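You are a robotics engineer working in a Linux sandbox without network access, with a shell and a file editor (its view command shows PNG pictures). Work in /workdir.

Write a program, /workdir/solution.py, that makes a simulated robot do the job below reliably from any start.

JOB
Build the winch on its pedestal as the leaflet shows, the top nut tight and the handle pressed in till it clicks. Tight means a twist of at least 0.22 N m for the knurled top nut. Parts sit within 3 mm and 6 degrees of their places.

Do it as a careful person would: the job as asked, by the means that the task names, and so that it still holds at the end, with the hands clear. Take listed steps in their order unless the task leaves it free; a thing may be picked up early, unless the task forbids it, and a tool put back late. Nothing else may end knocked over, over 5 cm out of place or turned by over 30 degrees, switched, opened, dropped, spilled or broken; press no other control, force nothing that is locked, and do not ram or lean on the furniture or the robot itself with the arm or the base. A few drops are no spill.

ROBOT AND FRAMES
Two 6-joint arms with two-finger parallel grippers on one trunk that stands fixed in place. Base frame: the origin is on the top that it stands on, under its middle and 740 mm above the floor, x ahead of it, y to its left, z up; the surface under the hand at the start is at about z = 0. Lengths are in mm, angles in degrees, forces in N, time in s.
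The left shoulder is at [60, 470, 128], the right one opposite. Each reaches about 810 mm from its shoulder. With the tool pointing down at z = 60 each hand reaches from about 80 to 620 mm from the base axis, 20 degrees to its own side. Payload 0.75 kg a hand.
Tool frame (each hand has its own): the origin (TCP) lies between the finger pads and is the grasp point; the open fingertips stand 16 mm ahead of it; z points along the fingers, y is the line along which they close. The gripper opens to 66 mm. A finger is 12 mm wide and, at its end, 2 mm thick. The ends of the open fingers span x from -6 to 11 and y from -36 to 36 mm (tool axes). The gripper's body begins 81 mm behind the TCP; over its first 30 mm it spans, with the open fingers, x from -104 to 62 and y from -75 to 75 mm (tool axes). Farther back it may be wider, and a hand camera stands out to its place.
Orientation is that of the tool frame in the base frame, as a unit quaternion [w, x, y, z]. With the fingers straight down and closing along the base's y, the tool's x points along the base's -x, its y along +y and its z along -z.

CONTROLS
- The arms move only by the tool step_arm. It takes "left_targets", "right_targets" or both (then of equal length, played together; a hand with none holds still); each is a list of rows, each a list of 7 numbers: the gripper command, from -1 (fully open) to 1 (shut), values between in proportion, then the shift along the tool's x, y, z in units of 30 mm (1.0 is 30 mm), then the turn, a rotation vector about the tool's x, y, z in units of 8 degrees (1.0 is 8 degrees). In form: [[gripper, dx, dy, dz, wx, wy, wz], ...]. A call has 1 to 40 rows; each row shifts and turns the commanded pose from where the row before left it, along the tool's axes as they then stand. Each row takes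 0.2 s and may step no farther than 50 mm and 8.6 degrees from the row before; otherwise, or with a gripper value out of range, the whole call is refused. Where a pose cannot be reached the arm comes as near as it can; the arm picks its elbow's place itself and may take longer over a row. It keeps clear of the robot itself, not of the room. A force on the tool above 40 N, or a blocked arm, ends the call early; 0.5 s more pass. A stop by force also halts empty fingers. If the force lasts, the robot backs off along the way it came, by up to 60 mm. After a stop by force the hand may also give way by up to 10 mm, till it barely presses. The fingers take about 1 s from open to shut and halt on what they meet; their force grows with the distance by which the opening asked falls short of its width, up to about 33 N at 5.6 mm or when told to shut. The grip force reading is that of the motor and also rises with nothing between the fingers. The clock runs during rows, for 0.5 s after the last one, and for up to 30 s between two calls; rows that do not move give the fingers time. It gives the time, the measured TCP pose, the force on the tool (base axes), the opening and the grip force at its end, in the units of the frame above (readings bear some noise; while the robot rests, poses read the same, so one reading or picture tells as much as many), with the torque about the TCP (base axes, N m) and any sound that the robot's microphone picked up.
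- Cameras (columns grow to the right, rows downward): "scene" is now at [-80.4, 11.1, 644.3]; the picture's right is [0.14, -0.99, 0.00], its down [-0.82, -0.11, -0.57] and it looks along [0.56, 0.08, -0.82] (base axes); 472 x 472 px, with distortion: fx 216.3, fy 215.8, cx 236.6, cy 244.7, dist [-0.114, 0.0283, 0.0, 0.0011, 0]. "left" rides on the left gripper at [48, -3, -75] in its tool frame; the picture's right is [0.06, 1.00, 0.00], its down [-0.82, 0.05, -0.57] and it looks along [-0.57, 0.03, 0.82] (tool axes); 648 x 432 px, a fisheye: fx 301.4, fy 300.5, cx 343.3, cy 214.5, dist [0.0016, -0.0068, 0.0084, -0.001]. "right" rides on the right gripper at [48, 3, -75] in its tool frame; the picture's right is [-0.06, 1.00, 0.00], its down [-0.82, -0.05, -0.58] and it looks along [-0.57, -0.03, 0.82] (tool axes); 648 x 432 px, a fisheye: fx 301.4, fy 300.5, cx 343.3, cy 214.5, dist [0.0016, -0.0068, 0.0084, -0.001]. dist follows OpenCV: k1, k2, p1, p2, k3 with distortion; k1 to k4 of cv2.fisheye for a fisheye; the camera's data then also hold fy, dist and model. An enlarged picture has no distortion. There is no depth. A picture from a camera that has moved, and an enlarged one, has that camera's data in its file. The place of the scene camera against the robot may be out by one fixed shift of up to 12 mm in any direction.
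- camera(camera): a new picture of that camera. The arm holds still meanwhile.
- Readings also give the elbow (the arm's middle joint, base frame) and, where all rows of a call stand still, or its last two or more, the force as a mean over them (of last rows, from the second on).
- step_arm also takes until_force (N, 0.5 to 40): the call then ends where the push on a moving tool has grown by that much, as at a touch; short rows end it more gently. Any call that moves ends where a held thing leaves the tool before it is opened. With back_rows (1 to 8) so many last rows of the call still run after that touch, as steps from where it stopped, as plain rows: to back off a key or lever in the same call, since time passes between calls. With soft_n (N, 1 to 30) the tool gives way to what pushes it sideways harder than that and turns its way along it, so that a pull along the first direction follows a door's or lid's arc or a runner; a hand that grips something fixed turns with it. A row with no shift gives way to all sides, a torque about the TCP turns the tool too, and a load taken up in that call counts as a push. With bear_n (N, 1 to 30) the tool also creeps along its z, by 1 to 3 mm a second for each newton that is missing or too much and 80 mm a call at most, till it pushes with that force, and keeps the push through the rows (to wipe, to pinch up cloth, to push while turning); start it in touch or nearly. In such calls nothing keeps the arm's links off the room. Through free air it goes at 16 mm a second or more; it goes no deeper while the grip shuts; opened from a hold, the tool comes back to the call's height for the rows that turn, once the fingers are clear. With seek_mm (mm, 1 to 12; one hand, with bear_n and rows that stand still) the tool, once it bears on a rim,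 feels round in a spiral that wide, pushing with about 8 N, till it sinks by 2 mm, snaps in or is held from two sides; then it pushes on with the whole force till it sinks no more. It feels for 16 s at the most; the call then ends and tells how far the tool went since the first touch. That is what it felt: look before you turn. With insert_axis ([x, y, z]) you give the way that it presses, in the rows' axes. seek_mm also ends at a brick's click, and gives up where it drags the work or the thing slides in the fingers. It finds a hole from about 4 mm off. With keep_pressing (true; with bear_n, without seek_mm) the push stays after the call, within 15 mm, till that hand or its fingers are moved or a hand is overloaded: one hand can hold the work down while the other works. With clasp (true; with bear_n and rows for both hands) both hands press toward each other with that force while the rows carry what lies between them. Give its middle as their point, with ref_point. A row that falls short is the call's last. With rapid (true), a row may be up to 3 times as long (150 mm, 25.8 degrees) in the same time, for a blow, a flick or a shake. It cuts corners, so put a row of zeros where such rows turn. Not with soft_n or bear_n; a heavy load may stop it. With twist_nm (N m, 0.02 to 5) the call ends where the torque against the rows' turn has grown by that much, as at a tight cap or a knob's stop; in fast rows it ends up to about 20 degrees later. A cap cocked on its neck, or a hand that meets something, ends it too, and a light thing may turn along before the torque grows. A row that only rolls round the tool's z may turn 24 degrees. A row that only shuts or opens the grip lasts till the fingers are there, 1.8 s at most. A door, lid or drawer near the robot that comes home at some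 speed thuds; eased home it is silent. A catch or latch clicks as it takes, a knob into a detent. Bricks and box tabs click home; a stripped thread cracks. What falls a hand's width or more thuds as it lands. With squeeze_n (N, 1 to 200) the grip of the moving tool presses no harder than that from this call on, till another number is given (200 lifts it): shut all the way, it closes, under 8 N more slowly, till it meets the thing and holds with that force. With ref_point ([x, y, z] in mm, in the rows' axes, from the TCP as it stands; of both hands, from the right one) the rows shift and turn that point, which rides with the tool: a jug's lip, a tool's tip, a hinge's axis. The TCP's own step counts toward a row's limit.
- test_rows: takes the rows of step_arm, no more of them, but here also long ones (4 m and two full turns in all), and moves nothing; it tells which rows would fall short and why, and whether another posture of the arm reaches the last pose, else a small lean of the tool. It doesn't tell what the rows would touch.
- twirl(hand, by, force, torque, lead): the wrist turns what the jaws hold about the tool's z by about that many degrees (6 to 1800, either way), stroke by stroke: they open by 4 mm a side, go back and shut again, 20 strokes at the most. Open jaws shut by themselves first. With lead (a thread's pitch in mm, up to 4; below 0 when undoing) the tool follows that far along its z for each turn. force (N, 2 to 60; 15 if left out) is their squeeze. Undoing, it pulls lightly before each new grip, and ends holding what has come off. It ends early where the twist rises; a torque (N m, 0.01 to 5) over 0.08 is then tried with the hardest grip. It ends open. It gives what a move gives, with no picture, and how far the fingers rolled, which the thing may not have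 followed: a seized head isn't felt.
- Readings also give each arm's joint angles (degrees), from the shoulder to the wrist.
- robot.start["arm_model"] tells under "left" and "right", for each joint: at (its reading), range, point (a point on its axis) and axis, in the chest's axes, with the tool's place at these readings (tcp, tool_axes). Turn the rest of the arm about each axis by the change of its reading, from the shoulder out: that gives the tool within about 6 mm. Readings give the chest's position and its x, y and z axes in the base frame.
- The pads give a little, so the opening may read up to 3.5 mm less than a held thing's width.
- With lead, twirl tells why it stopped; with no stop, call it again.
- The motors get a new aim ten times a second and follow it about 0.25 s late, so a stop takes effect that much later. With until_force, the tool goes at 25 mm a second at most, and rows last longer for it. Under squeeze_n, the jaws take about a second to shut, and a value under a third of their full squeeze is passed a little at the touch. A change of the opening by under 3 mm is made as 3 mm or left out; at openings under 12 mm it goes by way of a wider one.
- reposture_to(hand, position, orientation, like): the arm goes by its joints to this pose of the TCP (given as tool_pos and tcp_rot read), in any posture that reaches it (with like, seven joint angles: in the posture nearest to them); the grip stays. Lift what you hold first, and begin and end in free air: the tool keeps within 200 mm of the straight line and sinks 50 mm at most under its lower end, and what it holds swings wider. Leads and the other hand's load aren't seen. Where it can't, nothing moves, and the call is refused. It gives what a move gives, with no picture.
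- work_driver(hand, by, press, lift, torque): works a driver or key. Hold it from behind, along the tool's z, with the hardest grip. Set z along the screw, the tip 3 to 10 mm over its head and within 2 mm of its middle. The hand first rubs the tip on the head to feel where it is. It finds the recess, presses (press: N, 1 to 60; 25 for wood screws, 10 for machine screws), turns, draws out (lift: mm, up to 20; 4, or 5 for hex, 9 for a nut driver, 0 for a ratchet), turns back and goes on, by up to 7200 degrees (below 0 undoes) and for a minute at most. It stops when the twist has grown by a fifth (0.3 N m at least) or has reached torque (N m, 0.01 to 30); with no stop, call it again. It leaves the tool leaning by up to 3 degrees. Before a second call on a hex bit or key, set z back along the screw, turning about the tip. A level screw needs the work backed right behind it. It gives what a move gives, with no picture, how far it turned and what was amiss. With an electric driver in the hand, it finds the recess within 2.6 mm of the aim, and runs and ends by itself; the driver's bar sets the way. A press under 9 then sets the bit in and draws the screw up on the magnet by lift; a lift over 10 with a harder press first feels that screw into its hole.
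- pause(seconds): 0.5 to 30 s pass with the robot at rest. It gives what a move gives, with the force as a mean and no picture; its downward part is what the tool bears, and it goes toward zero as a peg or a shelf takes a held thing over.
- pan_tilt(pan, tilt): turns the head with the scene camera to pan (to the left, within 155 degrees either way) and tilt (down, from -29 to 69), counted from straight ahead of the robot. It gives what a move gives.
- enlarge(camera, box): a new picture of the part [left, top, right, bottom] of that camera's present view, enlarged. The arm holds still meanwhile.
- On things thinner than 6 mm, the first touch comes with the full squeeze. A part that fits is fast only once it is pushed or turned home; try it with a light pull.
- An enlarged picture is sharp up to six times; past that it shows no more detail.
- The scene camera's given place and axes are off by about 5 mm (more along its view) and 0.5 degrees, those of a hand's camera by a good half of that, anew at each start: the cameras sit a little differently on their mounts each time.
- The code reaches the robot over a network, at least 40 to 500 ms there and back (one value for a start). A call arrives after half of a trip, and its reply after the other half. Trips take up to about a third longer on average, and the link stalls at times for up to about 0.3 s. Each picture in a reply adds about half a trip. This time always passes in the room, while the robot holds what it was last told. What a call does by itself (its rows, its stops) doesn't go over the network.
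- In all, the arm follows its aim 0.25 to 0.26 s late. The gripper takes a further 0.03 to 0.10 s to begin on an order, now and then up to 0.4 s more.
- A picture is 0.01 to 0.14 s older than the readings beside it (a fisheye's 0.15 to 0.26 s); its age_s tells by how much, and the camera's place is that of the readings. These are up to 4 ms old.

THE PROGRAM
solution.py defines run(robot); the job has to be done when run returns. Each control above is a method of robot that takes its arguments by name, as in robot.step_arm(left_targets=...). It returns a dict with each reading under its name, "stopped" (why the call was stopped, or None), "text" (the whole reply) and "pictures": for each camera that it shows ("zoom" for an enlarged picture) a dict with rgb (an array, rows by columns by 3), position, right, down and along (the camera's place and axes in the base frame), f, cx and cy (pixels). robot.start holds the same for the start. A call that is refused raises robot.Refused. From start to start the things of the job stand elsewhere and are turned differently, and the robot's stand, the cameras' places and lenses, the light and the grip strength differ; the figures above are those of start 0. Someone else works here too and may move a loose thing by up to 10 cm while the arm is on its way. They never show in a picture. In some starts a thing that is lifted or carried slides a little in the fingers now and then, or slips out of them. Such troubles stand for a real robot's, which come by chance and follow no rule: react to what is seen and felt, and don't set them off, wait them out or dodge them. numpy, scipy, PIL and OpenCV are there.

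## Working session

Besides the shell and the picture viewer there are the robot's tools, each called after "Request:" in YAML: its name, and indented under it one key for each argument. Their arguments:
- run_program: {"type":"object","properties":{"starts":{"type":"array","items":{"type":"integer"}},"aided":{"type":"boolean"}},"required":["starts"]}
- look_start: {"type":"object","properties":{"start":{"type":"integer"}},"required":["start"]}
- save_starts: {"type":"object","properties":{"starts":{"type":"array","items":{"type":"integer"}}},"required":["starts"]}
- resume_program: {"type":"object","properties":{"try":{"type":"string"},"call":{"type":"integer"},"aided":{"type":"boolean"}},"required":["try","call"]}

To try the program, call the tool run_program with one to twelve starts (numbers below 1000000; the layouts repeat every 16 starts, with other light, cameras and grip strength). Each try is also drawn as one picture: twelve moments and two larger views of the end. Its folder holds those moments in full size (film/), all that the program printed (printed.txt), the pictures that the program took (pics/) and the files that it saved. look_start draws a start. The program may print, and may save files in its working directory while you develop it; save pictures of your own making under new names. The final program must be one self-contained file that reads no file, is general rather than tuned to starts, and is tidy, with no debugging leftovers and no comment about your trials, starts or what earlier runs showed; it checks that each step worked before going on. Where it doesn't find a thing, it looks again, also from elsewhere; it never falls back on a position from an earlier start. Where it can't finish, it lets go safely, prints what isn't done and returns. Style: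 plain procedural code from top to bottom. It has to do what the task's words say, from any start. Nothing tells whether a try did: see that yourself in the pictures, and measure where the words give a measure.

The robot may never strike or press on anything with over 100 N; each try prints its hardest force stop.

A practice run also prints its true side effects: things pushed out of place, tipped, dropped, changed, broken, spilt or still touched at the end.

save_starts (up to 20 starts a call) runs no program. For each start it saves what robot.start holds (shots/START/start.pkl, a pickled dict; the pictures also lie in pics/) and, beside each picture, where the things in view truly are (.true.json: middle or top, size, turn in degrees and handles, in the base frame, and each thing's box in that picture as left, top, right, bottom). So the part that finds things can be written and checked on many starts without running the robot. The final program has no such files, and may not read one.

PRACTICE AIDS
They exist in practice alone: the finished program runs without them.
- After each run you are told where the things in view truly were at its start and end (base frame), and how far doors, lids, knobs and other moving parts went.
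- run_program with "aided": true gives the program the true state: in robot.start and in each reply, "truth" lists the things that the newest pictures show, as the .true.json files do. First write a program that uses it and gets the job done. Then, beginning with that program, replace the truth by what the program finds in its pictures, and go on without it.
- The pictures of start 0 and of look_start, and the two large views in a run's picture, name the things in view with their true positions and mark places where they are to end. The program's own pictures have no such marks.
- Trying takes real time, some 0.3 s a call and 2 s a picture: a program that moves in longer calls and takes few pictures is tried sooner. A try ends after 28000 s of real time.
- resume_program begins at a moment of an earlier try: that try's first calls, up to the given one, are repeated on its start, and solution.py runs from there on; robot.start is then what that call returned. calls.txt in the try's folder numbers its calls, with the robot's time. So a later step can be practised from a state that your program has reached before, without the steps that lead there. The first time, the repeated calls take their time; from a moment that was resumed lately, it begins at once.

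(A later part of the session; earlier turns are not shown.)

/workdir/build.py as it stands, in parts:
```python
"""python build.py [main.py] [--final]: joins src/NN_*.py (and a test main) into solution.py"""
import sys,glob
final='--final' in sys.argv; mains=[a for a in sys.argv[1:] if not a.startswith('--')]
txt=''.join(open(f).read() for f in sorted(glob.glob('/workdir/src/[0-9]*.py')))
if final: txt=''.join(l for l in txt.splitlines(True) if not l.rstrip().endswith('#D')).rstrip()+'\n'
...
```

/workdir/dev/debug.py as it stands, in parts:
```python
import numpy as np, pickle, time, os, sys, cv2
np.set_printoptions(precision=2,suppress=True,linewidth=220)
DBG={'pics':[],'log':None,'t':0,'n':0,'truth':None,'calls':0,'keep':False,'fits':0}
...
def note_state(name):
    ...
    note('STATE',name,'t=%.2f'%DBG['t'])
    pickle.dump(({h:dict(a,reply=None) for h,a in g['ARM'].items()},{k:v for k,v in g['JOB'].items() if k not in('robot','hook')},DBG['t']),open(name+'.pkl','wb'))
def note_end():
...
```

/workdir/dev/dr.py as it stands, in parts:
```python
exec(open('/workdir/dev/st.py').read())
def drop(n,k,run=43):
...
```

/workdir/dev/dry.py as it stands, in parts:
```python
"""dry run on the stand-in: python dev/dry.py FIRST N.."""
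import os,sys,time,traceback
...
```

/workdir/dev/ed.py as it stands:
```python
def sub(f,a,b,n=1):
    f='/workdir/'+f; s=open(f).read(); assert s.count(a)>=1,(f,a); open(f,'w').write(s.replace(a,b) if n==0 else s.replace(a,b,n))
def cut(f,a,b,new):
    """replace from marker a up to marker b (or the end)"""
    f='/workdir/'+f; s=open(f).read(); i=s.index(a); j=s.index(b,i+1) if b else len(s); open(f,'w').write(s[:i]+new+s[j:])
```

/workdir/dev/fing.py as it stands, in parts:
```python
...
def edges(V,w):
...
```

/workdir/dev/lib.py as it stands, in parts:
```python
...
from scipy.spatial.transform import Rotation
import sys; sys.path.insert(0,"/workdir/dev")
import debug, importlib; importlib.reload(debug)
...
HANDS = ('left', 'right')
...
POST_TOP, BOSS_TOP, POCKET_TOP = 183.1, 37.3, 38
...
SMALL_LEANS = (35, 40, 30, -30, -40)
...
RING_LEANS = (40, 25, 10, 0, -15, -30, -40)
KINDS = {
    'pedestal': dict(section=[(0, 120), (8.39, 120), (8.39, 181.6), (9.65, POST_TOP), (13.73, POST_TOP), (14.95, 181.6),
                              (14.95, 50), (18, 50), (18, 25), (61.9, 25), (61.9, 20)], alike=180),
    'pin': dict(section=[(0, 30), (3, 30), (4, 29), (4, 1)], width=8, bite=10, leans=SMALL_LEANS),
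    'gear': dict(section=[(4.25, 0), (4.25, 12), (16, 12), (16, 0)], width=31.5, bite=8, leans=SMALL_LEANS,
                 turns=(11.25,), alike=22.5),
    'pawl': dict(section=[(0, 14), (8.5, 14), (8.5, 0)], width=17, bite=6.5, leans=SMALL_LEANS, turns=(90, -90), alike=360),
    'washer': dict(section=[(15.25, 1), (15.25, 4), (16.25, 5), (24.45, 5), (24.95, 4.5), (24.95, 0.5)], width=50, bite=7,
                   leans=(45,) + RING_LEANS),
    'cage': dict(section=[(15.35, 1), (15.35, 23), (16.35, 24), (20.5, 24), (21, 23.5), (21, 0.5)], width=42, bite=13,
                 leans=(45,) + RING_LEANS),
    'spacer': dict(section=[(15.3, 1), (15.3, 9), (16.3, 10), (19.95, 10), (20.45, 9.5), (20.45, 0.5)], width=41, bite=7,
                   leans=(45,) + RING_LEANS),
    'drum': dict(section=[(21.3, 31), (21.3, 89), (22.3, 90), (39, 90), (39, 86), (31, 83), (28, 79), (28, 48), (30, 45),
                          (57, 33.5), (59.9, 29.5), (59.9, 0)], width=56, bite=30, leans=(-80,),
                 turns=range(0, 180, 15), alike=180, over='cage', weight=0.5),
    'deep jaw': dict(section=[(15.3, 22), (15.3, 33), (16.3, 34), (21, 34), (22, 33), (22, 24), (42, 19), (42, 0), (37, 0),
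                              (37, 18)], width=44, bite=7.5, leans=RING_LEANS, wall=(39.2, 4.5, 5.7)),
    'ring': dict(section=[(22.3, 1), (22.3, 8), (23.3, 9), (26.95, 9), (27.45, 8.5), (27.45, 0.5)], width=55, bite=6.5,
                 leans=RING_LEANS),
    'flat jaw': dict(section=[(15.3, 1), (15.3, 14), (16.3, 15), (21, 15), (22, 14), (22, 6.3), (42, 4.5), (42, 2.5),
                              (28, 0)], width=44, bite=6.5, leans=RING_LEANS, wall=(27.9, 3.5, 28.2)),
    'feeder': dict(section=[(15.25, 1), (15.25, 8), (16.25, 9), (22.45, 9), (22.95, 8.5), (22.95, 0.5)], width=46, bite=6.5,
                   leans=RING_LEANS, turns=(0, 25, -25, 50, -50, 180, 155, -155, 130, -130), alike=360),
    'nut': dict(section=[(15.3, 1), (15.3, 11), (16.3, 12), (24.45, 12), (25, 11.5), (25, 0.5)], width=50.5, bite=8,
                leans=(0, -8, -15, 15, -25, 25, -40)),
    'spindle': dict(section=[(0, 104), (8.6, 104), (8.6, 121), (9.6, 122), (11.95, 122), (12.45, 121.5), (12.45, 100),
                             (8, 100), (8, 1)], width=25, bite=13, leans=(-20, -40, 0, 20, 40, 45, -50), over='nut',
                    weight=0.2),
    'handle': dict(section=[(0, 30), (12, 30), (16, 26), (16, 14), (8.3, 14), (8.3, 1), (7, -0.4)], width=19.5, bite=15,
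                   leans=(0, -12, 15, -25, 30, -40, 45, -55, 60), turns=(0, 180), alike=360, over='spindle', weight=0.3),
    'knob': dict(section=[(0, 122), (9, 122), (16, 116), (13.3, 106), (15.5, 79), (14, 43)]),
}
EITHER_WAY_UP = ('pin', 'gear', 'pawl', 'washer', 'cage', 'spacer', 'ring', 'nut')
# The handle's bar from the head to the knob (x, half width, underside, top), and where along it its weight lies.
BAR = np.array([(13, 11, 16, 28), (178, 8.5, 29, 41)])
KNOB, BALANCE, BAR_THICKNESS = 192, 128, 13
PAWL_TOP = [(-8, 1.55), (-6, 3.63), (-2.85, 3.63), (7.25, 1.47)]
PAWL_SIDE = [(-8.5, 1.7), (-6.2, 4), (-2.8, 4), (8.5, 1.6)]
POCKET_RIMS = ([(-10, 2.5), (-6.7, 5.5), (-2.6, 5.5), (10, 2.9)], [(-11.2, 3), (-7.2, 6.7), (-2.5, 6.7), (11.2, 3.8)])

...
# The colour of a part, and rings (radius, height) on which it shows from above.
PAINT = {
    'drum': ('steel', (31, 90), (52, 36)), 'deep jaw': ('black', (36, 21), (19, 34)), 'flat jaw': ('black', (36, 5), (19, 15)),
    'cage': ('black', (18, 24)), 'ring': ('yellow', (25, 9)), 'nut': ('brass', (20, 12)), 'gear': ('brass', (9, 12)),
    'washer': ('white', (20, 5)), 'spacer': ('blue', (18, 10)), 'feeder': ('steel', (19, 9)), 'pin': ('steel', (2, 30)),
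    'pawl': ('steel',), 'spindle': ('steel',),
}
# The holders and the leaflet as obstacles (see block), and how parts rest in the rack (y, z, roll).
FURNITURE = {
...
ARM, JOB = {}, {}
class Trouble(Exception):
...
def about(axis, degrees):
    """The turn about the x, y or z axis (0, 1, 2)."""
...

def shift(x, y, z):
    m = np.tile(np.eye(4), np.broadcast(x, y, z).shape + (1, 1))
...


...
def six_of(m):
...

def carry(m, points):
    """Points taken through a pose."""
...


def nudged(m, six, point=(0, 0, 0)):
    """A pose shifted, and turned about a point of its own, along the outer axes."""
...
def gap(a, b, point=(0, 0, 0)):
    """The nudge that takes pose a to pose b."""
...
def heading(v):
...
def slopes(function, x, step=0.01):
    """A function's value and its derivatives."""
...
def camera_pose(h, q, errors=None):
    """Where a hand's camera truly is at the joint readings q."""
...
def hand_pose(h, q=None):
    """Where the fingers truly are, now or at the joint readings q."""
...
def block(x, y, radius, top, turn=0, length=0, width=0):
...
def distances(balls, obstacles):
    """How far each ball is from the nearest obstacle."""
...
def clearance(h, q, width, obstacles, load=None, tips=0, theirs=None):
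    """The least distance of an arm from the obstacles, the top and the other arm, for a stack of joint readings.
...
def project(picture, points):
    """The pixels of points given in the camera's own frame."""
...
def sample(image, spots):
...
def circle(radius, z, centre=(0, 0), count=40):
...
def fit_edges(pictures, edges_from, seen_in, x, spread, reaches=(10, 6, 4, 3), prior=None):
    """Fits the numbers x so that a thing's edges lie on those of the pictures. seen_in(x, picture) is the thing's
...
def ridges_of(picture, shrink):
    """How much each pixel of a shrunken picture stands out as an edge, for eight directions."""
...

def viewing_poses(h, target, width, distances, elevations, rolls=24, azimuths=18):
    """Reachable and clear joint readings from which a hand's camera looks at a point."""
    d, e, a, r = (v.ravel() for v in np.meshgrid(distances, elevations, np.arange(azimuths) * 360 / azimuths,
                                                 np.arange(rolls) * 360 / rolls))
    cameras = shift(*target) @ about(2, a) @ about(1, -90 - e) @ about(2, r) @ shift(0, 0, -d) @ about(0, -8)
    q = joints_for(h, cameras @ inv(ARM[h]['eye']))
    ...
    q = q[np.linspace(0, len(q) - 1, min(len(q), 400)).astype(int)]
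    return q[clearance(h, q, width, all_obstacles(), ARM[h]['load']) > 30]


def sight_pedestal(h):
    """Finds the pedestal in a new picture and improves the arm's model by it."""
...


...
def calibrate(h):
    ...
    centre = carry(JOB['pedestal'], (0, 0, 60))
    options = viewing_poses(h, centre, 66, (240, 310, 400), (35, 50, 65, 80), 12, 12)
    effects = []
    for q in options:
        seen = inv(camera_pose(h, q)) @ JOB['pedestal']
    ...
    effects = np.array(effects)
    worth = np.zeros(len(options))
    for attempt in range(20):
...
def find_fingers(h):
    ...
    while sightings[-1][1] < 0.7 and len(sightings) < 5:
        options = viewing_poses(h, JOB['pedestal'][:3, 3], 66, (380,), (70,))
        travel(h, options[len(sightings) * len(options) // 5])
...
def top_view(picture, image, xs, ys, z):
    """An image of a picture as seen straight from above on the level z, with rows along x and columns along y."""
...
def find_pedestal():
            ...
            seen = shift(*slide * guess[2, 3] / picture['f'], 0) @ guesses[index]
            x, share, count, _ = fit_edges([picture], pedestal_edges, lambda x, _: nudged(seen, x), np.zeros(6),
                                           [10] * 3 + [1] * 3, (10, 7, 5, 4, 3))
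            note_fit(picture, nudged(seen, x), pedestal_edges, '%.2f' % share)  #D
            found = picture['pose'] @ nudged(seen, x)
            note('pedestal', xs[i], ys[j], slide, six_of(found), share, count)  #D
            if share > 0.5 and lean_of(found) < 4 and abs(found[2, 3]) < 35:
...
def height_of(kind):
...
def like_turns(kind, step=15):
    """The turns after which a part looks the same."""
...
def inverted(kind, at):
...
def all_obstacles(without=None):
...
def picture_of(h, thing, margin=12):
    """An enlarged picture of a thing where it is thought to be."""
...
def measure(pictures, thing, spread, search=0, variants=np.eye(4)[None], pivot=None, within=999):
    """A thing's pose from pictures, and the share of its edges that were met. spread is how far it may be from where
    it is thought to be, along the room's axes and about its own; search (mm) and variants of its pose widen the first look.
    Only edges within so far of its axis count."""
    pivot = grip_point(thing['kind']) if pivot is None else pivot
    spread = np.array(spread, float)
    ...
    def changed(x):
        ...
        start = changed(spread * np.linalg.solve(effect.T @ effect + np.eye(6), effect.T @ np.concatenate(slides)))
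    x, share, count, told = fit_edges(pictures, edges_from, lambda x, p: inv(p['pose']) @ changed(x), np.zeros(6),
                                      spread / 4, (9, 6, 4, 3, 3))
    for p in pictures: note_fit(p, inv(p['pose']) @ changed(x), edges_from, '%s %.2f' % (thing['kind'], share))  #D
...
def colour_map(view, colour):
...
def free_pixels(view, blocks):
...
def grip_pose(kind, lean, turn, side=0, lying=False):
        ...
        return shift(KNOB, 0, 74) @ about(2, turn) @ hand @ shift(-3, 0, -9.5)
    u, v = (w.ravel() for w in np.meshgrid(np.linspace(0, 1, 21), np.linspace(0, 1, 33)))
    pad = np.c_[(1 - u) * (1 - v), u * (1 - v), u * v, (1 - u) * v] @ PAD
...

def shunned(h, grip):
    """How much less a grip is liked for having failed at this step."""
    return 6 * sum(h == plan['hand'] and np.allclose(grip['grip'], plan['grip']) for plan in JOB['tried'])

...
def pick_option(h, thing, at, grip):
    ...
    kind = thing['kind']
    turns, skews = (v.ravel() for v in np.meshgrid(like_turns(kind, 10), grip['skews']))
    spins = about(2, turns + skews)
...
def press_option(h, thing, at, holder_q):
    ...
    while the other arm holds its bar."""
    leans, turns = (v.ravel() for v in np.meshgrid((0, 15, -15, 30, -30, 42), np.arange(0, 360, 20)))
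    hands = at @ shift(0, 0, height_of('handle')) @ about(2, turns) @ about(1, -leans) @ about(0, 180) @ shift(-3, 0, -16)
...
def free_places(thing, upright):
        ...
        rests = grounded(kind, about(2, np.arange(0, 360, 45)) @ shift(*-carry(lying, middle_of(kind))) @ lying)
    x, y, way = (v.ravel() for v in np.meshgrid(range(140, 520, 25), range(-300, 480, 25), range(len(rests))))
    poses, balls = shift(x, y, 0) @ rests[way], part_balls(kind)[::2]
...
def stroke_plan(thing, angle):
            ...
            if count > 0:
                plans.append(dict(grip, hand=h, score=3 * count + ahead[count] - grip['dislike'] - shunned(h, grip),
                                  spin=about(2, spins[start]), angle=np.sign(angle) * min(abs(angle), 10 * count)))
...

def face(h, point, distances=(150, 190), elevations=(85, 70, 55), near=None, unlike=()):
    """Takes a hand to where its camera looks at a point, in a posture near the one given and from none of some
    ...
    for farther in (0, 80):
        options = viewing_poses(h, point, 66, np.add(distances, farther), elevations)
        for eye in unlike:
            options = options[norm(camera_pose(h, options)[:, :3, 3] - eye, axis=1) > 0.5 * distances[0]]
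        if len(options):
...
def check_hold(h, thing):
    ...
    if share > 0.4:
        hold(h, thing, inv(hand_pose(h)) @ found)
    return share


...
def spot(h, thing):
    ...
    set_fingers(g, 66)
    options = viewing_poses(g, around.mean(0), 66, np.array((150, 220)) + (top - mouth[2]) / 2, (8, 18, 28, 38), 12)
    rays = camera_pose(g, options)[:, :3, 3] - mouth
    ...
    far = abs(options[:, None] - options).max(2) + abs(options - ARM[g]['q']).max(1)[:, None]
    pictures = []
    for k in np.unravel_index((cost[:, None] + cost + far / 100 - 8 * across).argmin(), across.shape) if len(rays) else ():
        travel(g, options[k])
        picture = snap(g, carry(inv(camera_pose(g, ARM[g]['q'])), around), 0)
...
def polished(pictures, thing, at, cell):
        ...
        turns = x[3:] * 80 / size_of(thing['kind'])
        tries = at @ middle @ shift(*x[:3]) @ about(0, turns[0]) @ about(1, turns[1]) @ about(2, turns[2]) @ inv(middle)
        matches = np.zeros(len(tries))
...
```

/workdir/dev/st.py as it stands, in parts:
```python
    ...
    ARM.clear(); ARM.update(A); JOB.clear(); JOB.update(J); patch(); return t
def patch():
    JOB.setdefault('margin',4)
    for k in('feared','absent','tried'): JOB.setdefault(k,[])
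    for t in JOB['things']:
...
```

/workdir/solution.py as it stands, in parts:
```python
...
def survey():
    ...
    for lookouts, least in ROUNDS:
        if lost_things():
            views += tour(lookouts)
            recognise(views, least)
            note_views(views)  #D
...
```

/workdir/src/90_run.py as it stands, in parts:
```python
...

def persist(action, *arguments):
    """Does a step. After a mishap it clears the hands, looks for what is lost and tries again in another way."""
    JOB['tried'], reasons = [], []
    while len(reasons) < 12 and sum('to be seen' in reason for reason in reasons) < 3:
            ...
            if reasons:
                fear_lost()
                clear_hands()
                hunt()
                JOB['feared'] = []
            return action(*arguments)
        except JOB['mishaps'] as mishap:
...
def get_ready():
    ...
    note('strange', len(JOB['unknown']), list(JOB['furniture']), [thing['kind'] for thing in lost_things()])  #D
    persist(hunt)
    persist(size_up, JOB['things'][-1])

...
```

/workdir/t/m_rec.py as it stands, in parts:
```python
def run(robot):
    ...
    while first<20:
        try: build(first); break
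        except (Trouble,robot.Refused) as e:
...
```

```bash
cd /workdir; python - <<'E'
import sys; sys.path.insert(0,'dev')
from ed import *
sub('src/90_run.py','''def persist(action, *arguments):
    """Does a step. After a mishap it clears the hands, looks for what is lost and tries again in another way."""
''','''def recover():
    """Clears the hands and looks for what is lost."""
    fear_lost()
    clear_hands()
    hunt()
    JOB['feared'] = []


def persist(action, *arguments):
    """Does a step. After a mishap it recovers and tries again in another way."""
''')
sub('src/90_run.py','''                fear_lost()
                clear_hands()
                hunt()
                JOB['feared'] = []
            return''','''                recover()
            return''')
sub('src/90_run.py',"    persist(hunt)\n","    if lost_things():\n        persist(recover)\n")
sub('dev/debug.py',"if k not in('robot','hook')},DBG['t']),open(name+'.pkl'","if k not in('robot','hook','mishaps')},DBG['t']),open(name+'.pkl'")
sub('dev/debug.py',"import numpy as np, pickle,","import traceback, numpy as np, pickle,")
sub('dev/st.py',"JOB.setdefault('margin',4)","JOB.setdefault('margin',4); JOB.setdefault('mishaps',(Trouble,))")
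sub('t/aid.py',"def patch():\n","def patch():\n    JOB.setdefault('margin',4); JOB['mishaps']=(Trouble,JOB['robot'].Refused,ValueError,IndexError,cv2.error)\n")
sub('t/m_rec.py',"try: build(first); break","try: JOB['done']=first; build(); break")
sub('dev/dry.py',"try: build(first);","try: JOB['done']=first; build();")
sub('build.py',"txt=''.join(open(f).read() for f in sorted(glob.glob('/workdir/src/[0-9]*.py')))","txt='\\n\\n\\n'.join(open(f).read().strip('\\n') for f in sorted(glob.glob('/workdir/src/[0-9]*.py')))+'\\n'")
E
cat > dev/lint.py <<'E'
import ast,re,collections,builtins,sys
src=open('/workdir/solution.py').read(); T=ast.parse(src); L=src.splitlines()
names=collections.Counter(n.id for n in ast.walk(T) if isinstance(n,ast.Name) and isinstance(n.ctx,ast.Load))
top=set()
for n in T.body:
    if isinstance(n,(ast.FunctionDef,ast.ClassDef)): top.add(n.name)
    elif isinstance(n,ast.Assign): top|={x.id for t in n.targets for x in ast.walk(t) if isinstance(x,ast.Name)}
    elif isinstance(n,(ast.Import,ast.ImportFrom)): top|={a.asname or a.name for a in n.names}
print('unused',[t for t in top if not names[t]])
for f in T.body:
    if isinstance(f,ast.FunctionDef):
        st={n.id for n in ast.walk(f) if isinstance(n,ast.Name) and isinstance(n.ctx,ast.Store)}|{a.arg for n in ast.walk(f) if isinstance(n,ast.arguments) for a in n.args+[n.vararg,n.kwarg] if a}|{n.name for n in ast.walk(f) if isinstance(n,(ast.FunctionDef,ast.ExceptHandler)) and n is not f and n.name}
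        ld={n.id for n in ast.walk(f) if isinstance(n,ast.Name) and isinstance(n.ctx,ast.Load)}
        u=st-ld-{'_','attempt'}; d=ld-st-top-set(dir(builtins)); sh=st&top
        if u or d or sh: print(f.name,'unused',u or '','undefined',d or '','shadows',sh or '')
print('long',[(i+1,len(l)) for i,l in enumerate(L) if len(l)>120]); print('blank runs',len(re.findall(r'\n{4,}',src)),'lines',len(L))
E
python build.py --final; python dev/lint.py; python build.py
```

```text
2605 lines
unused ['run']
pedestal_edges unused {'picture'} undefined  shadows 
viewing_poses unused  undefined  shadows {'distances'}
finger_edges unused {'eye'} undefined  shadows 
find_pedestal unused {'count'} undefined  shadows 
measure unused {'told'} undefined  shadows 
grips_endwise unused  undefined  shadows {'spot'}
face unused  undefined  shadows {'distances'}
long [(27, 125), (36, 121), (70, 124), (71, 122), (75, 121), (77, 121), (80, 123), (86, 124), (94, 121), (116, 127), (123, 124), (552, 124), (667, 123), (768, 122), (817, 121), (837, 128), (849, 122), (876, 122), (1107, 124), (1121, 127), (1234, 124), (1282, 127), (1292, 121), (1299, 124), (1365, 127), (1377, 121), (1438, 130), (1473, 121), (1499, 125), (1503, 121), (1586, 125), (1589, 122), (1605, 127), (1614, 137), (1615, 124), (1623, 121), (1630, 125), (1660, 133), (1692, 125), (1698, 121), (1711, 122), (1729, 126), (1746, 129), (1759, 123), (1761, 123), (1770, 123), (1781, 126), (1803, 121), (1805, 132), (1808, 122), (1976, 132), (1977, 129), (2022, 127), (2027, 123), (2230, 122), (2246, 133), (2275, 122), (2442, 134), (2443, 123), (2446, 124), (2486, 130), (2499, 122)]
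blank runs 0 lines 2605
2648 lines
```

```bash
cd /workdir; for f in src/*.py; do awk -v f=$f 'length($0)>120 && !/#D$/ {print substr(f,5,2) ":" NR ":" $0}' $f; done
```

```text
00:28:# The joints give under weight: the links' weights (kg), each joint's softness, and its play, unloaded and per degree of sag.
00:37:LOOKOUTS = np.array([(x, y) for y, xs in zip((470, 200, -70, -340), [(140, 350, 560), (560, 350, 140)] * 2) for x in xs])
00:71:    'pawl': dict(section=[(0, 14), (8.5, 14), (8.5, 0)], width=17, bite=6.5, leans=SMALL_LEANS, turns=(90, -90), alike=360),
00:72:    'washer': dict(section=[(15.25, 1), (15.25, 4), (16.25, 5), (24.45, 5), (24.95, 4.5), (24.95, 0.5)], width=50, bite=7,
00:76:    'spacer': dict(section=[(15.3, 1), (15.3, 9), (16.3, 10), (19.95, 10), (20.45, 9.5), (20.45, 0.5)], width=41, bite=7,
00:78:    'drum': dict(section=[(21.3, 31), (21.3, 89), (22.3, 90), (39, 90), (39, 86), (31, 83), (28, 79), (28, 48), (30, 45),
00:81:    'deep jaw': dict(section=[(15.3, 22), (15.3, 33), (16.3, 34), (21, 34), (22, 33), (22, 24), (42, 19), (42, 0), (37, 0),
00:87:    'feeder': dict(section=[(15.25, 1), (15.25, 8), (16.25, 9), (22.45, 9), (22.95, 8.5), (22.95, 0.5)], width=46, bite=6.5,
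00:95:                   leans=(0, -12, 15, -25, 30, -40, 45, -55, 60), turns=(0, 180), alike=360, over='spindle', weight=0.3),
00:117:    'drum': ('steel', (31, 90), (52, 36)), 'deep jaw': ('black', (36, 21), (19, 34)), 'flat jaw': ('black', (36, 5), (19, 15)),
00:124:    'rack': [[0, -46, 0, 27, 69, 0, 19], [0, -152, 0, 27, 39, 0, 6], [0, -146, 0, 27, 3, 0, 12], [0, -169, 0, 27, 3, 0, 12],
30:119:        around = above[random.integers(len(above), size=70)] + random.normal(size=(70, 6)) * np.linspace(3, 35, 70)[:, None]
40:63:        picture['tones'] = np.dstack([level.mean(2), 1.5 * (level[..., 0] - level[..., 1]), level[..., 1] - level[..., 2]])
40:164:            effect = slopes(lambda y: (project(picture, carry(seen_in(y, picture), edges[:, :3])) * normals).sum(1), x)[1]
40:213:    return sum(sample(ridges_of(picture, shrink)[k], spots[:, ways == k]).sum(1) for k in set(ways)) / max(len(edges), 1)
50:10:                       ((-1.9, 0, 16), (8.1, 0, 16), (8.1, 1.5, 16), (-24, 6, -45), (22, 6, -45), (22, 26, -45), (-24, 26, -45),
50:22:    edges = [segment(a, b, 20) for a, b in zip(plate, np.roll(plate, -1, 0)) if (eye - (a + b) / 2)[:2] @ (a + b)[:2] < 0]
50:49:    effect = slopes(lambda e: gap(seen, inv(camera_pose(h, arm['q'], e)) @ JOB['pedestal'], (0, 0, 50)), arm['errors'])[1]
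60:84:                         + [segment((*a, z), (*b, z), int(1.3 * norm(b - a))) for a, b in zip(corners[facing], ends[facing])
60:98:        edges += pocket_edges(BASE_POCKETS, POCKET_TOP) + [circle(r, BOSS_TOP, boss, 30) for boss in BOSSES for r in (9, 5.14)]
60:211:    it is thought to be, along the room's axes and about its own; search (mm) and variants of its pose widen the first look.
60:261:    best, random, middle = measure(pictures, thing, spread, search, variants), np.random.default_rng(0), shift(KNOB / 2, 0, 30)
65:4:    """A picture of the top round a point as if a hand's camera looked straight down, put together from enlarged ones."""
65:11:        layers = np.dstack([picture['rgb'], np.minimum(cv2.distanceTransform(free, cv2.DIST_L1, 3), 30)]).astype(np.float32)
65:77:        bar = np.array([[(x, 0, 21 + 0.08 * x)] for x in range(20, 180, 16)] + [[(x, 0, z)] for x in (-9, 9) for z in (8, 22)])
65:89:        inside, outside = (polygon(both_sides(PAWL_TOP) * size, 14, 4)[:, None, :3] for size in ((0.8, 0.5), (1.3, 1.9)))
65:150:            tries = shift(x, y, z) @ middle @ about(0, angles[0]) @ about(1, angles[1]) @ about(2, angles[2]) @ inv(middle) @ best
65:185:    """Where some overviews may show a thing of a kind, each with its merit: by the colours, for a part by its edges too,
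65:212:    return sum(kind == name and norm((point - place)[:2]) < (45 if kind == 'handle' else 8) for name, place in JOB['absent'])
65:216:    """Notes those of the missing things that some overviews show. What is seen best has the first claim to its place."""
70:40:             for lean in leans for turn in shape.get('turns', (0,)) for side in ((0, 90, -90) if kind == 'handle' else (0,))]
70:43:        grips = [grip for grip in grips if (cdist(knob[:, :3], carry(grip['grip'], hand[:, :3])) - hand[:, 3]).min() > 25]
70:59:    return [new_grip(kind, about(2, turn) @ shift(*spot, height_of(kind) / 2) @ hand, height_of(kind), 2 + 4 * (k > 0), draw=1)
70:68:    return [new_grip(kind, upturned(kind) @ shift(0, side * aside, -deeper) @ grip_pose(kind, lean, turn), width, abs(lean) / 15, draw=1)
70:69:            for lean in (0, 15, -15, 30, -30) for turn in shape.get('turns', (0,)) for side in ((1, -1) if aside else (1,))]
70:77:        shaft = [new_grip(kind, shift(4 * np.sign(lean), 0, -down) @ grip_pose(kind, lean, 0, lying=True), 16, 2, draw=1)
70:84:        grips += [new_grip(kind, shift(-3, 0, 0) @ grip_pose(kind, lean, turn), 8, 1 + abs(lean) / 20, (0, -15, 15, -30, 30))
70:114:        score[ok] = np.where(clear > JOB['margin'], np.minimum(clear, 12) + np.interp(room[ok], (2, 6, 20), (0, 2.5, 5)), clear - 50)
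70:146:    score = less(ease(h, np.stack(way, 1), grip['opening'], all_obstacles(thing)), abs(skews) / 12 + 8 * abs(hands[:, 2, 1]))
70:152:    return max((thing for thing in [JOB['base']] + JOB['things'] if thing['kind'] == kind and thing['state'] == 'built'),
70:165:    hands = at @ shift(0, 0, height_of('handle')) @ about(2, turns) @ about(1, -leans) @ about(0, 180) @ shift(-3, 0, -16)
70:183:            way = [shift(0, 0, z) @ hands[todo] for z in np.linspace(height, step['clear'] + 14, 2 + int(step['clear'] / 30))]
70:200:            options.append(dict(grip, hand=h, score=score - grip['dislike'] - shunned(h, grip), seat_spin=spin, release=release))
70:213:    picks = [(h, grip, *pick_option(h, thing, thing['pose'], grip)) for grip in grips_to_move(thing['kind'], thing['pose'])
70:215:    return sorted((dict(grip, thing=thing, hand=h, spin=spin, ease=score, score=score - grip['dislike'] - shunned(h, grip))
70:224:        rests = np.vstack([rests @ shift(-BALANCE, 0, 16) @ about(0, roll) for roll in (90, -90) if roll * at[2, 1] > -45])
70:235:        if len(chosen) < 25 * len(rests) and all(np.hypot(x[k] - x[j], y[k] - y[j]) > 45 or way[k] != way[j] for j in chosen):
70:257:    """The best way to turn a part over: one hand holds it out, the other takes it from the far side and sets it down."""
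70:259:    x, z, way, lean, spin = (v.ravel() for v in np.meshgrid((260, 340), (300, 380), (-30, 0, 30), (65, 90, 115), range(0, 360, 30)))
70:262:        return ease(h, np.stack([poses @ grip['grip'] @ shift(0, 0, -d) for d in (0, 45)], 1), grip['opening'], obstacles)
80:112:    variants = about(2, np.arange(-10, 12, 2.5)) if kind == 'gear' else pads @ about(1, np.arange(-swing, swing + 1, 2)) @ inv(pads)
80:113:    found, share = measure([picture_of(h, thing, 6)], thing, [3, 3, 3, 3, 3, 3 if 'alike' in KINDS[kind] else 0.01], 3, variants)
80:158:    cost = np.array([100.0 * ((cdist(mouth + np.outer(np.linspace(0.2, 1, 17), ray), holder[:, :3]) - holder[:, 3]).min() < 25)
80:163:    for k in np.unravel_index((cost[:, None] + cost + far / 100 - 8 * across).argmin(), across.shape) if len(rays) else ():
80:374:    for angle in [sign * size for size in range(20, 180, 15) for sign in (1, -1)] * (not places and step['on'] == 'drum'):
80:390:    plan = plan or best_of(turnover_plan(thing) if inverted(kind, thing['pose']) else relay_plan(thing, places, 0, kind != 'spindle')
80:419:    """Has a close look at a part, takes it, and sets it down again if the plan is to. Tells whether it is in the hand."""
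85:120:        shows = np.maximum(colour_map(view, colour) * free, np.float32(0.7) * colour_map(view, 'not mat') * free_pixels(view, blocks))
85:121:        near, around = (cv2.GaussianBlur(np.dstack([shows / 255, free]), (0, 0), sigma) for sigma in (blur, 2 * blur + 12))
85:124:        total, seen = total + weight * sample(near[..., 0] - around[..., 0] / (around[..., 1] + 0.05), spots), seen + weight
85:166:        thing.update(pose=seat @ about(2, heading((inv(seat) @ last)[:, 0]) * (step['kind'] != 'pawl')), state='built', step=step)
85:179:    anywhere = [block(300, 0, 5, 1.7 * size, 0, 600, 800), block(*JOB['pedestal'][:2, 3], 15 + size / 2, POST_TOP + size)]
```

```bash
cd /workdir; cp -r src /tmp/src_ctx13_b; cat > /tmp/wrap.py <<'E'
import sys; sys.path.insert(0,'/workdir/dev')
from ed import *
F={f[:2]:'src/'+f for f in __import__('os').listdir('/workdir/src') if f[0].isdigit()}
def S(k,a,b): sub(F[k],a,b)
def B(k,a,indent):
    """break the line before the text a"""
    S(k,' '+a,'\n'+' '*indent+a)
S('00',"# The joints give under weight: the links' weights (kg), each joint's softness, and its play, unloaded and per degree of sag.","# The joints give under weight: the links' weights (kg), each joint's softness, and its play (at rest, per degree of sag).".replace("The joints give under weight","The joints sag"))
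S('00',"LOOKOUTS = np.array([(x, y) for y, xs in zip((470, 200, -70, -340), [(140, 350, 560), (560, 350, 140)] * 2) for x in xs])","LOOKOUTS = np.array([(x, y) for y, way in ((470, 1), (200, -1), (-70, 1), (-340, -1)) for x in (140, 350, 560)[::way]])")
cut(F['00'],"KINDS = {\n","EITHER_WAY_UP",'''KINDS = {
    'pedestal': dict(section=[(0, 120), (8.39, 120), (8.39, 181.6), (9.65, POST_TOP), (13.73, POST_TOP), (14.95, 181.6),
                              (14.95, 50), (18, 50), (18, 25), (61.9, 25), (61.9, 20)],
                     alike=180),
    'pin': dict(section=[(0, 30), (3, 30), (4, 29), (4, 1)],
                width=8, bite=10, leans=SMALL_LEANS),
    'gear': dict(section=[(4.25, 0), (4.25, 12), (16, 12), (16, 0)],
                 width=31.5, bite=8, leans=SMALL_LEANS, turns=(11.25,), alike=22.5),
    'pawl': dict(section=[(0, 14), (8.5, 14), (8.5, 0)],
                 width=17, bite=6.5, leans=SMALL_LEANS, turns=(90, -90), alike=360),
    'washer': dict(section=[(15.25, 1), (15.25, 4), (16.25, 5), (24.45, 5), (24.95, 4.5), (24.95, 0.5)],
                   width=50, bite=7, leans=(45,) + RING_LEANS),
    'cage': dict(section=[(15.35, 1), (15.35, 23), (16.35, 24), (20.5, 24), (21, 23.5), (21, 0.5)],
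                 width=42, bite=13, leans=(45,) + RING_LEANS),
    'spacer': dict(section=[(15.3, 1), (15.3, 9), (16.3, 10), (19.95, 10), (20.45, 9.5), (20.45, 0.5)],
                   width=41, bite=7, leans=(45,) + RING_LEANS),
    'drum': dict(section=[(21.3, 31), (21.3, 89), (22.3, 90), (39, 90), (39, 86), (31, 83), (28, 79), (28, 48),
                          (30, 45), (57, 33.5), (59.9, 29.5), (59.9, 0)],
                 width=56, bite=30, leans=(-80,), turns=range(0, 180, 15), alike=180, over='cage', weight=0.5),
    'deep jaw': dict(section=[(15.3, 22), (15.3, 33), (16.3, 34), (21, 34), (22, 33), (22, 24), (42, 19), (42, 0),
                              (37, 0), (37, 18)],
                     width=44, bite=7.5, leans=RING_LEANS, wall=(39.2, 4.5, 5.7)),
    'ring': dict(section=[(22.3, 1), (22.3, 8), (23.3, 9), (26.95, 9), (27.45, 8.5), (27.45, 0.5)],
                 width=55, bite=6.5, leans=RING_LEANS),
    'flat jaw': dict(section=[(15.3, 1), (15.3, 14), (16.3, 15), (21, 15), (22, 14), (22, 6.3), (42, 4.5), (42, 2.5),
                              (28, 0)],
                     width=44, bite=6.5, leans=RING_LEANS, wall=(27.9, 3.5, 28.2)),
    'feeder': dict(section=[(15.25, 1), (15.25, 8), (16.25, 9), (22.45, 9), (22.95, 8.5), (22.95, 0.5)],
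                   width=46, bite=6.5, leans=RING_LEANS, turns=(0, 25, -25, 50, -50, 180, 155, -155, 130, -130),
                   alike=360),
    'nut': dict(section=[(15.3, 1), (15.3, 11), (16.3, 12), (24.45, 12), (25, 11.5), (25, 0.5)],
                width=50.5, bite=8, leans=(0, -8, -15, 15, -25, 25, -40)),
    'spindle': dict(section=[(0, 104), (8.6, 104), (8.6, 121), (9.6, 122), (11.95, 122), (12.45, 121.5), (12.45, 100),
                             (8, 100), (8, 1)],
                    width=25, bite=13, leans=(-20, -40, 0, 20, 40, 45, -50), over='nut', weight=0.2),
    'handle': dict(section=[(0, 30), (12, 30), (16, 26), (16, 14), (8.3, 14), (8.3, 1), (7, -0.4)],
                   width=19.5, bite=15, leans=(0, -12, 15, -25, 30, -40, 45, -55, 60), turns=(0, 180), alike=360,
                   over='spindle', weight=0.3),
    'knob': dict(section=[(0, 122), (9, 122), (16, 116), (13.3, 106), (15.5, 79), (14, 43)]),
}
''')
cut(F['00'],"PAINT = {\n","# The holders",'''PAINT = {
    'drum': ('steel', (31, 90), (52, 36)), 'deep jaw': ('black', (36, 21), (19, 34)), 'cage': ('black', (18, 24)),
    'flat jaw': ('black', (36, 5), (19, 15)), 'ring': ('yellow', (25, 9)), 'nut': ('brass', (20, 12)),
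    'gear': ('brass', (9, 12)), 'washer': ('white', (20, 5)), 'spacer': ('blue', (18, 10)),
    'feeder': ('steel', (19, 9)), 'pin': ('steel', (2, 30)), 'pawl': ('steel',), 'spindle': ('steel',),
}
''')
S('00',""" [0, -169, 0, 27, 3, 0, 12],
             [0, 0""","""
             [0, -169, 0, 27, 3, 0, 12], [0, 0""")
S('10','''def carry(m, points):''','''def all_pairings(*values):
    """Every combination of some lists of values, as one flat array for each list."""
    return [grid.ravel() for grid in np.meshgrid(*values)]


def carry(m, points):'''.replace('all_pairings','combined'))
S('30',"""        around = above[random.integers(len(above), size=70)] + random.normal(size=(70, 6)) * np.linspace(3, 35, 70)[:, None]
""","""        around = above[random.integers(len(above), size=70)]
        around = around + random.normal(size=(70, 6)) * np.linspace(3, 35, 70)[:, None]
""")
S('40',"""        picture['tones'] = np.dstack([level.mean(2), 1.5 * (level[..., 0] - level[..., 1]), level[..., 1] - level[..., 2]])
""","""        red, green, blue = np.moveaxis(level, 2, 0)
        picture['tones'] = np.dstack([level.mean(2), 1.5 * (red - green), green - blue])
""")
S('40',"""            effect = slopes(lambda y: (project(picture, carry(seen_in(y, picture), edges[:, :3])) * normals).sum(1), x)[1]
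""","""            points = edges[:, :3]
            effect = slopes(lambda y: (project(picture, carry(seen_in(y, picture), points)) * normals).sum(1), x)[1]
""")
S('40',"""    return sum(sample(ridges_of(picture, shrink)[k], spots[:, ways == k]).sum(1) for k in set(ways)) / max(len(edges), 1)
""","""    ridges = ridges_of(picture, shrink)
    return sum(sample(ridges[k], spots[:, ways == k]).sum(1) for k in set(ways)) / max(len(edges), 1)
""")
S('50',"""(22, 26, -45), (-24, 26, -45),
                        (19, 4""","""(22, 26, -45),
                        (-24, 26, -45), (19, 4""")
B('50',"if (eye - (a + b) / 2)[:2] @ (a + b)[:2] < 0]",13)
S('50',"""def sight_pedestal(h):""",'''def error_effects(h, q):
    """How each of an arm's errors would move the pedestal in its camera's frame, at the joint readings q."""
    def seen(errors):
        return inv(camera_pose(h, q, errors)) @ JOB['pedestal']
    now = ARM[h]['errors']
    return slopes(lambda errors: gap(seen(now), seen(errors), (0, 0, 50)), now)[1]


def sight_pedestal(h):''')
S('50',"""    effect = slopes(lambda e: gap(seen, inv(camera_pose(h, arm['q'], e)) @ JOB['pedestal'], (0, 0, 50)), arm['errors'])[1]
""","""    effect = error_effects(h, arm['q'])
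""")
cut(F['50'],"    effects = []\n","    worth = np.zeros","""    effects = np.array([error_effects(h, q) for q in options]) / np.array([0.3, 0.3, 0.7, 0.25, 0.25, 0.15])[:, None]
""")
S('50',"def viewing_poses(h, target, width, distances, elevations, rolls=24, azimuths=18):","def viewing_poses(h, target, ranges, elevations, rolls=24, azimuths=18):")
S('50',"""    d, e, a, r = (v.ravel() for v in np.meshgrid(distances, elevations, np.arange(azimuths) * 360 / azimuths,
                                                 np.arange(rolls) * 360 / rolls))
""","""    d, e, a, r = combined(ranges, elevations, np.arange(azimuths) * 360 / azimuths, np.arange(rolls) * 360 / rolls)
""")
S('50',"clearance(h, q, width, all_obstacles(), ARM[h]['load']) > 30]","clearance(h, q, 66, all_obstacles(), ARM[h]['load']) > 30]")
S('50',"viewing_poses(h, centre, 66, ","viewing_poses(h, centre, ")
S('50',"JOB['pedestal'][:3, 3], 66, (380,)","JOB['pedestal'][:3, 3], (380,)")
S('80',"viewing_poses(g, around.mean(0), 66, ","viewing_poses(g, around.mean(0), ")
S('80',"viewing_poses(h, point, 66, np.add(distances, farther)","viewing_poses(h, point, np.add(ranges, farther)")
S('80',"def face(h, point, distances=","def face(h, point, ranges=")
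S('80',"0.5 * distances[0]]","0.5 * ranges[0]]")
S('55',"x, share, count, _ = fit_edges([picture], pedestal_edges, lambda x, _: nudged(seen, x), np.zeros(6),\n                                           [10] * 3 + [1] * 3, (10, 7, 5, 4, 3))","x, share = fit_edges([picture], pedestal_edges, lambda x, _: nudged(seen, x), np.zeros(6),\n                                 [10] * 3 + [1] * 3, (10, 7, 5, 4, 3))[:2]")
S('55',"six_of(found), share, count)","six_of(found), share)")
S('60',"x, share, count, told = fit_edges(pictures, edges_from, lambda x, p: inv(p['pose']) @ changed(x), np.zeros(6),\n                                      spread","x, share, count, _ = fit_edges(pictures, edges_from, lambda x, p: inv(p['pose']) @ changed(x), np.zeros(6),\n                                   spread")
S('60',"""int(1.3 * norm(b - a))) for a, b in zip(corners[facing], ends[facing])
                            for z""","""int(1.3 * norm(b - a)))
                            for a, b in zip(corners[facing], ends[facing]) for z""")
S('60',"POCKET_TOP) + [circle(r, BOSS_TOP","POCKET_TOP)\n        edges += [circle(r, BOSS_TOP")
cut(F['60'],'''    """A thing's pose from pictures, and''',"    pivot = grip_point",'''    """A thing's pose from pictures, and the share of its edges that were met. spread is how far it may be from where
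    it is thought to be, along the room's axes and about its own; search (mm) and variants of its pose widen the first
    look. Only edges within so far of its axis count."""
''')
S('60',"""    best, random, middle = measure(pictures, thing, spread, search, variants), np.random.default_rng(0), shift(KNOB / 2, 0, 30)
""","""    best = measure(pictures, thing, spread, search, variants)
    random, middle = np.random.default_rng(0), shift(KNOB / 2, 0, 30)
""")
S('65','''"""A picture of the top round a point as if a hand's camera looked straight down, put together from enlarged ones."""''','''"""A picture of the top round a point as if a hand's camera looked straight down, made of enlarged ones."""''')
S('65',"""        layers = np.dstack([picture['rgb'], np.minimum(cv2.distanceTransform(free, cv2.DIST_L1, 3), 30)]).astype(np.float32)
        layers = top_view(picture, layers, xs""","""        weight = np.minimum(cv2.distanceTransform(free, cv2.DIST_L1, 3), 30)
        layers = top_view(picture, np.dstack([picture['rgb'], weight]).astype(np.float32), xs""")
B('65',"+ [[(x, 0, z)] for x in (-9, 9)",23)
B('65',"for size in ((0.8, 0.5), (1.3, 1.9)))",27)
S('65',"""            tries = shift(x, y, z) @ middle @ about(0, angles[0]) @ about(1, angles[1]) @ about(2, angles[2]) @ inv(middle) @ best
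""","""            tries = shift(x, y, z) @ middle @ tumbled(*angles) @ inv(middle) @ best
""")
S('10','''def shift(x, y, z):''','''def tumbled(roll, pitch, turn):
    return about(0, roll) @ about(1, pitch) @ about(2, turn)


def shift(x, y, z):''')
S('85',"@ about(0, turns[0]) @ about(1, turns[1]) @ about(2, turns[2]) @ inv(middle)","@ tumbled(*turns) @ inv(middle)")
S('65','''by the colours, for a part by its edges too,
    and more if''','''by the colours, for a part by its edges
    too, and more if''')
S('65',"""    return sum(kind == name and norm((point - place)[:2]) < (45 if kind == 'handle' else 8) for name, place in JOB['absent'])
""","""    near = 45 if kind == 'handle' else 8
    return sum(kind == name and norm((point - place)[:2]) < near for name, place in JOB['absent'])
""")
S('65',"What is seen best has the first claim to its place.","The best seen has the first claim to its place.")
S('70',"u, v = (w.ravel() for w in np.meshgrid(np.linspace(0, 1, 21), np.linspace(0, 1, 33)))","u, v = combined(np.linspace(0, 1, 21), np.linspace(0, 1, 33))")
B('70',"for side in ((0, 90, -90) if kind == 'handle' else (0,))]",13)
B('70',"if (cdist(knob[:, :3], carry(grip['grip']",17)
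S('70',"""    return [new_grip(kind, about(2, turn) @ shift(*spot, height_of(kind) / 2) @ hand, height_of(kind), 2 + 4 * (k > 0), draw=1)
            for turn in (range(0, 360, 15) if KINDS[kind].get('alike') == 360 else (0,))
            for k, spot in enumerate(spots) if height_of(kind) < 40]""","""    length = height_of(kind)
    return [new_grip(kind, about(2, turn) @ shift(x, y, length / 2) @ hand, length, 2 + 4 * (k > 0), draw=1)
            for turn in (range(0, 360, 15) if KINDS[kind].get('alike') == 360 else (0,))
            for k, (x, y) in enumerate(spots) if length < 40]""")
B('70',"width, abs(lean) / 15, draw=1)",21)
B('70',"for side in ((1, -1) if aside else (1,))]",12)
B('70',"16, 2, draw=1)",26)
B('70',"(0, -15, 15, -30, 30))\n                  for lean in ALL",27)
S('70',"""        score[ok] = np.where(clear > JOB['margin'], np.minimum(clear, 12) + np.interp(room[ok], (2, 6, 20), (0, 2.5, 5)), clear - 50)
""","""        merit = np.minimum(clear, 12) + np.interp(room[ok], (2, 6, 20), (0, 2.5, 5))
        score[ok] = np.where(clear > JOB['margin'], merit, clear - 50)
""")
S('70',"turns, skews = (v.ravel() for v in np.meshgrid(like_turns(kind, 10), grip['skews']))","turns, skews = combined(like_turns(kind, 10), grip['skews'])")
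S('70',"""    score = less(ease(h, np.stack(way, 1), grip['opening'], all_obstacles(thing)), abs(skews) / 12 + 8 * abs(hands[:, 2, 1]))
""","""    score = ease(h, np.stack(way, 1), grip['opening'], all_obstacles(thing))
    score = less(score, abs(skews) / 12 + 8 * abs(hands[:, 2, 1]))
""")
S('70',"""    return max((thing for thing in [JOB['base']] + JOB['things'] if thing['kind'] == kind and thing['state'] == 'built'),
               key=lambda thing: thing['pose'][2, 3])""","""    things = [thing for thing in [JOB['base']] + JOB['things'] if thing['kind'] == kind and thing['state'] == 'built']
    return max(things, key=lambda thing: thing['pose'][2, 3])""")
S('70',"leans, turns = (v.ravel() for v in np.meshgrid((0, 15, -15, 30, -30, 42), np.arange(0, 360, 20)))","leans, turns = combined((0, 15, -15, 30, -30, 42), np.arange(0, 360, 20))")
S('70',"""    hands = at @ shift(0, 0, height_of('handle')) @ about(2, turns)""","""    head = at @ shift(0, 0, height_of('handle'))
    hands = head @ about(2, turns)""")
S('70',"""            way = [shift(0, 0, z) @ hands[todo] for z in np.linspace(height, step['clear'] + 14, 2 + int(step['clear'] / 30))]
""","""            heights = np.linspace(height, step['clear'] + 14, 2 + int(step['clear'] / 30))
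            way = [shift(0, 0, z) @ hands[todo] for z in heights]
""")
S('70',"""            options.append(dict(grip, hand=h, score=score - grip['dislike'] - shunned(h, grip), seat_spin=spin, release=release))""","""            options.append(dict(grip, hand=h, score=score - disliked(h, grip), seat_spin=spin, release=release))""")
S('70','''def shunned(h, grip):
    """How much less a grip is liked for having failed at this step."""
    return 6 * sum(h == plan['hand'] and np.allclose(grip['grip'], plan['grip']) for plan in JOB['tried'])''','''def disliked(h, grip):
    """How much less a grip is liked than the best, the more so for having failed at this step."""
    failures = sum(h == plan['hand'] and np.allclose(grip['grip'], plan['grip']) for plan in JOB['tried'])
    return grip['dislike'] + 6 * failures''')
B('70',"for grip in grips_to_move(thing['kind'], thing['pose'])\n",13)
S('70',"grips_to_move(thing['kind'], thing['pose'])\n             for h in HANDS]","grips_to_move(thing['kind'], thing['pose']) for h in HANDS]")
S('70',"ease=score, score=score - grip['dislike'] - shunned(h, grip))","ease=score, score=score - disliked(h, grip))")
S('70',"ahead[count] - grip['dislike'] - shunned(h, grip),","ahead[count] - disliked(h, grip),")
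B('70',"for roll in (90, -90) if roll",27)
S('70',"x, y, way = (v.ravel() for v in np.meshgrid(range(140, 520, 25), range(-300, 480, 25), range(len(rests))))","x, y, way = combined(range(140, 520, 25), range(-300, 480, 25), range(len(rests)))")
S('70',"""        if len(chosen) < 25 * len(rests) and all(np.hypot(x[k] - x[j], y[k] - y[j]) > 45 or way[k] != way[j] for j in chosen):
            chosen.append(k)
""","""        if all(np.hypot(x[k] - x[j], y[k] - y[j]) > 45 or way[k] != way[j] for j in chosen):
            chosen.append(k)
        if len(chosen) >= 25 * len(rests):
            break
""")
S('70',"one hand holds it out, the other takes it from the far side and sets it down.","one hand holds it out, the other takes it from behind and sets it down.")
S('70',"(v.ravel() for v in np.meshgrid((260, 340), (300, 380), (-30, 0, 30), (65, 90, 115), range(0, 360, 30)))","combined((260, 340), (300, 380), (-30, 0, 30), (65, 90, 115), range(0, 360, 30))")
S('70',"""        return ease(h, np.stack([poses @ grip['grip'] @ shift(0, 0, -d) for d in (0, 45)], 1), grip['opening'], obstacles)
""","""        way = [poses @ grip['grip'] @ shift(0, 0, -back) for back in (0, 45)]
        return ease(h, np.stack(way, 1), grip['opening'], obstacles)
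""")
S('80',"""    variants = about(2, np.arange(-10, 12, 2.5)) if kind == 'gear' else pads @ about(1, np.arange(-swing, swing + 1, 2)) @ inv(pads)
    found, share = measure([picture_of(h, thing, 6)], thing, [3, 3, 3, 3, 3, 3 if 'alike' in KINDS[kind] else 0.01], 3, variants)
""","""    variants = pads @ about(1, np.arange(-swing, swing + 1, 2)) @ inv(pads)
    if kind == 'gear':
        variants = about(2, np.arange(-10, 12, 2.5))
    spread = [3, 3, 3, 3, 3, 3 if 'alike' in KINDS[kind] else 0.01]
    found, share = measure([picture_of(h, thing, 6)], thing, spread, 3, variants)
""")
S('80',"""        hold(h, thing, inv(hand_pose(h)) @ found)
    return share
""","""        hold(h, thing, inv(hand_pose(h)) @ found)
""")
S('80',"""    cost = np.array([100.0 * ((cdist(mouth + np.outer(np.linspace(0.2, 1, 17), ray), holder[:, :3]) - holder[:, 3]).min() < 25)
                     for ray in rays]) + norm(rays, axis=1) / 100 + rays[:, 2] / 100
""","""    sights = [mouth + np.outer(np.linspace(0.2, 1, 17), ray) for ray in rays]
    blocked = np.array([(cdist(sight, holder[:, :3]) - holder[:, 3]).min() < 25 for sight in sights])
    cost = 100.0 * blocked + norm(rays, axis=1) / 100 + rays[:, 2] / 100
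""")
S('80',"""    pictures = []
    for k in np.unravel_index((cost[:, None] + cost + far / 100 - 8 * across).argmin(), across.shape) if len(rays) else ():
""","""    pairs, pictures = cost[:, None] + cost + far / 100 - 8 * across, []
    for k in np.unravel_index(pairs.argmin(), pairs.shape) if pairs.size else ():
""")
S('80',"""    for angle in [sign * size for size in range(20, 180, 15) for sign in (1, -1)] * (not places and step['on'] == 'drum'):
""","""    if places or step['on'] != 'drum':
        return places
    for angle in [sign * size for size in range(20, 180, 15) for sign in (1, -1)]:
""")
S('80',"""    plan = plan or best_of(turnover_plan(thing) if inverted(kind, thing['pose']) else relay_plan(thing, places, 0, kind != 'spindle')
                           for thing in loose)""","""    plan = plan or best_of(turnover_plan(thing) if inverted(kind, thing['pose'])
                           else relay_plan(thing, places, 0, kind != 'spindle') for thing in loose)""")
S('80',"Has a close look at a part, takes it, and sets it down again if the plan is to. Tells whether it is in the hand.","Looks closely at a part, takes it, and sets it down again if the plan is to. Tells whether it is held.")
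S('85',"""        shows = np.maximum(colour_map(view, colour) * free, np.float32(0.7) * colour_map(view, 'not mat') * free_pixels(view, blocks))
        near, around = (cv2.GaussianBlur(np.dstack([shows / 255, free]), (0, 0), sigma) for sigma in (blur, 2 * blur + 12))
""","""        anything = np.float32(0.7) * colour_map(view, 'not mat') * free_pixels(view, blocks)
        layers = np.dstack([np.maximum(colour_map(view, colour) * free, anything) / 255, free])
        near, around = (cv2.GaussianBlur(layers, (0, 0), sigma) for sigma in (blur, 2 * blur + 12))
""")
S('85',"""        total, seen = total + weight * sample(near[..., 0] - around[..., 0] / (around[..., 1] + 0.05), spots), seen + weight
""","""        total = total + weight * sample(near[..., 0] - around[..., 0] / (around[..., 1] + 0.05), spots)
        seen = seen + weight
""")
S('85',"""        thing.update(pose=seat @ about(2, heading((inv(seat) @ last)[:, 0]) * (step['kind'] != 'pawl')), state='built', step=step)
""","""        turn = heading((inv(seat) @ last)[:, 0]) * (step['kind'] != 'pawl')
        thing.update(pose=seat @ about(2, turn), state='built', step=step)
""")
B('85',"block(*JOB['pedestal'][:2, 3], 15 + size / 2",16)
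E
python /tmp/wrap.py; python build.py --final; python dev/lint.py; python build.py; grep -n "shunned\|viewing_poses" t/*.py dev/*.py | grep -v lib.py | head -5
```

```text
2658 lines
unused ['run']
pedestal_edges unused {'picture'} undefined  shadows 
finger_edges unused {'eye'} undefined  shadows 
long []
blank runs 0 lines 2658
2701 lines
t/m1.py:20:        V=viewing_poses(o,tip,66,(170,),(10,),12,24)
```

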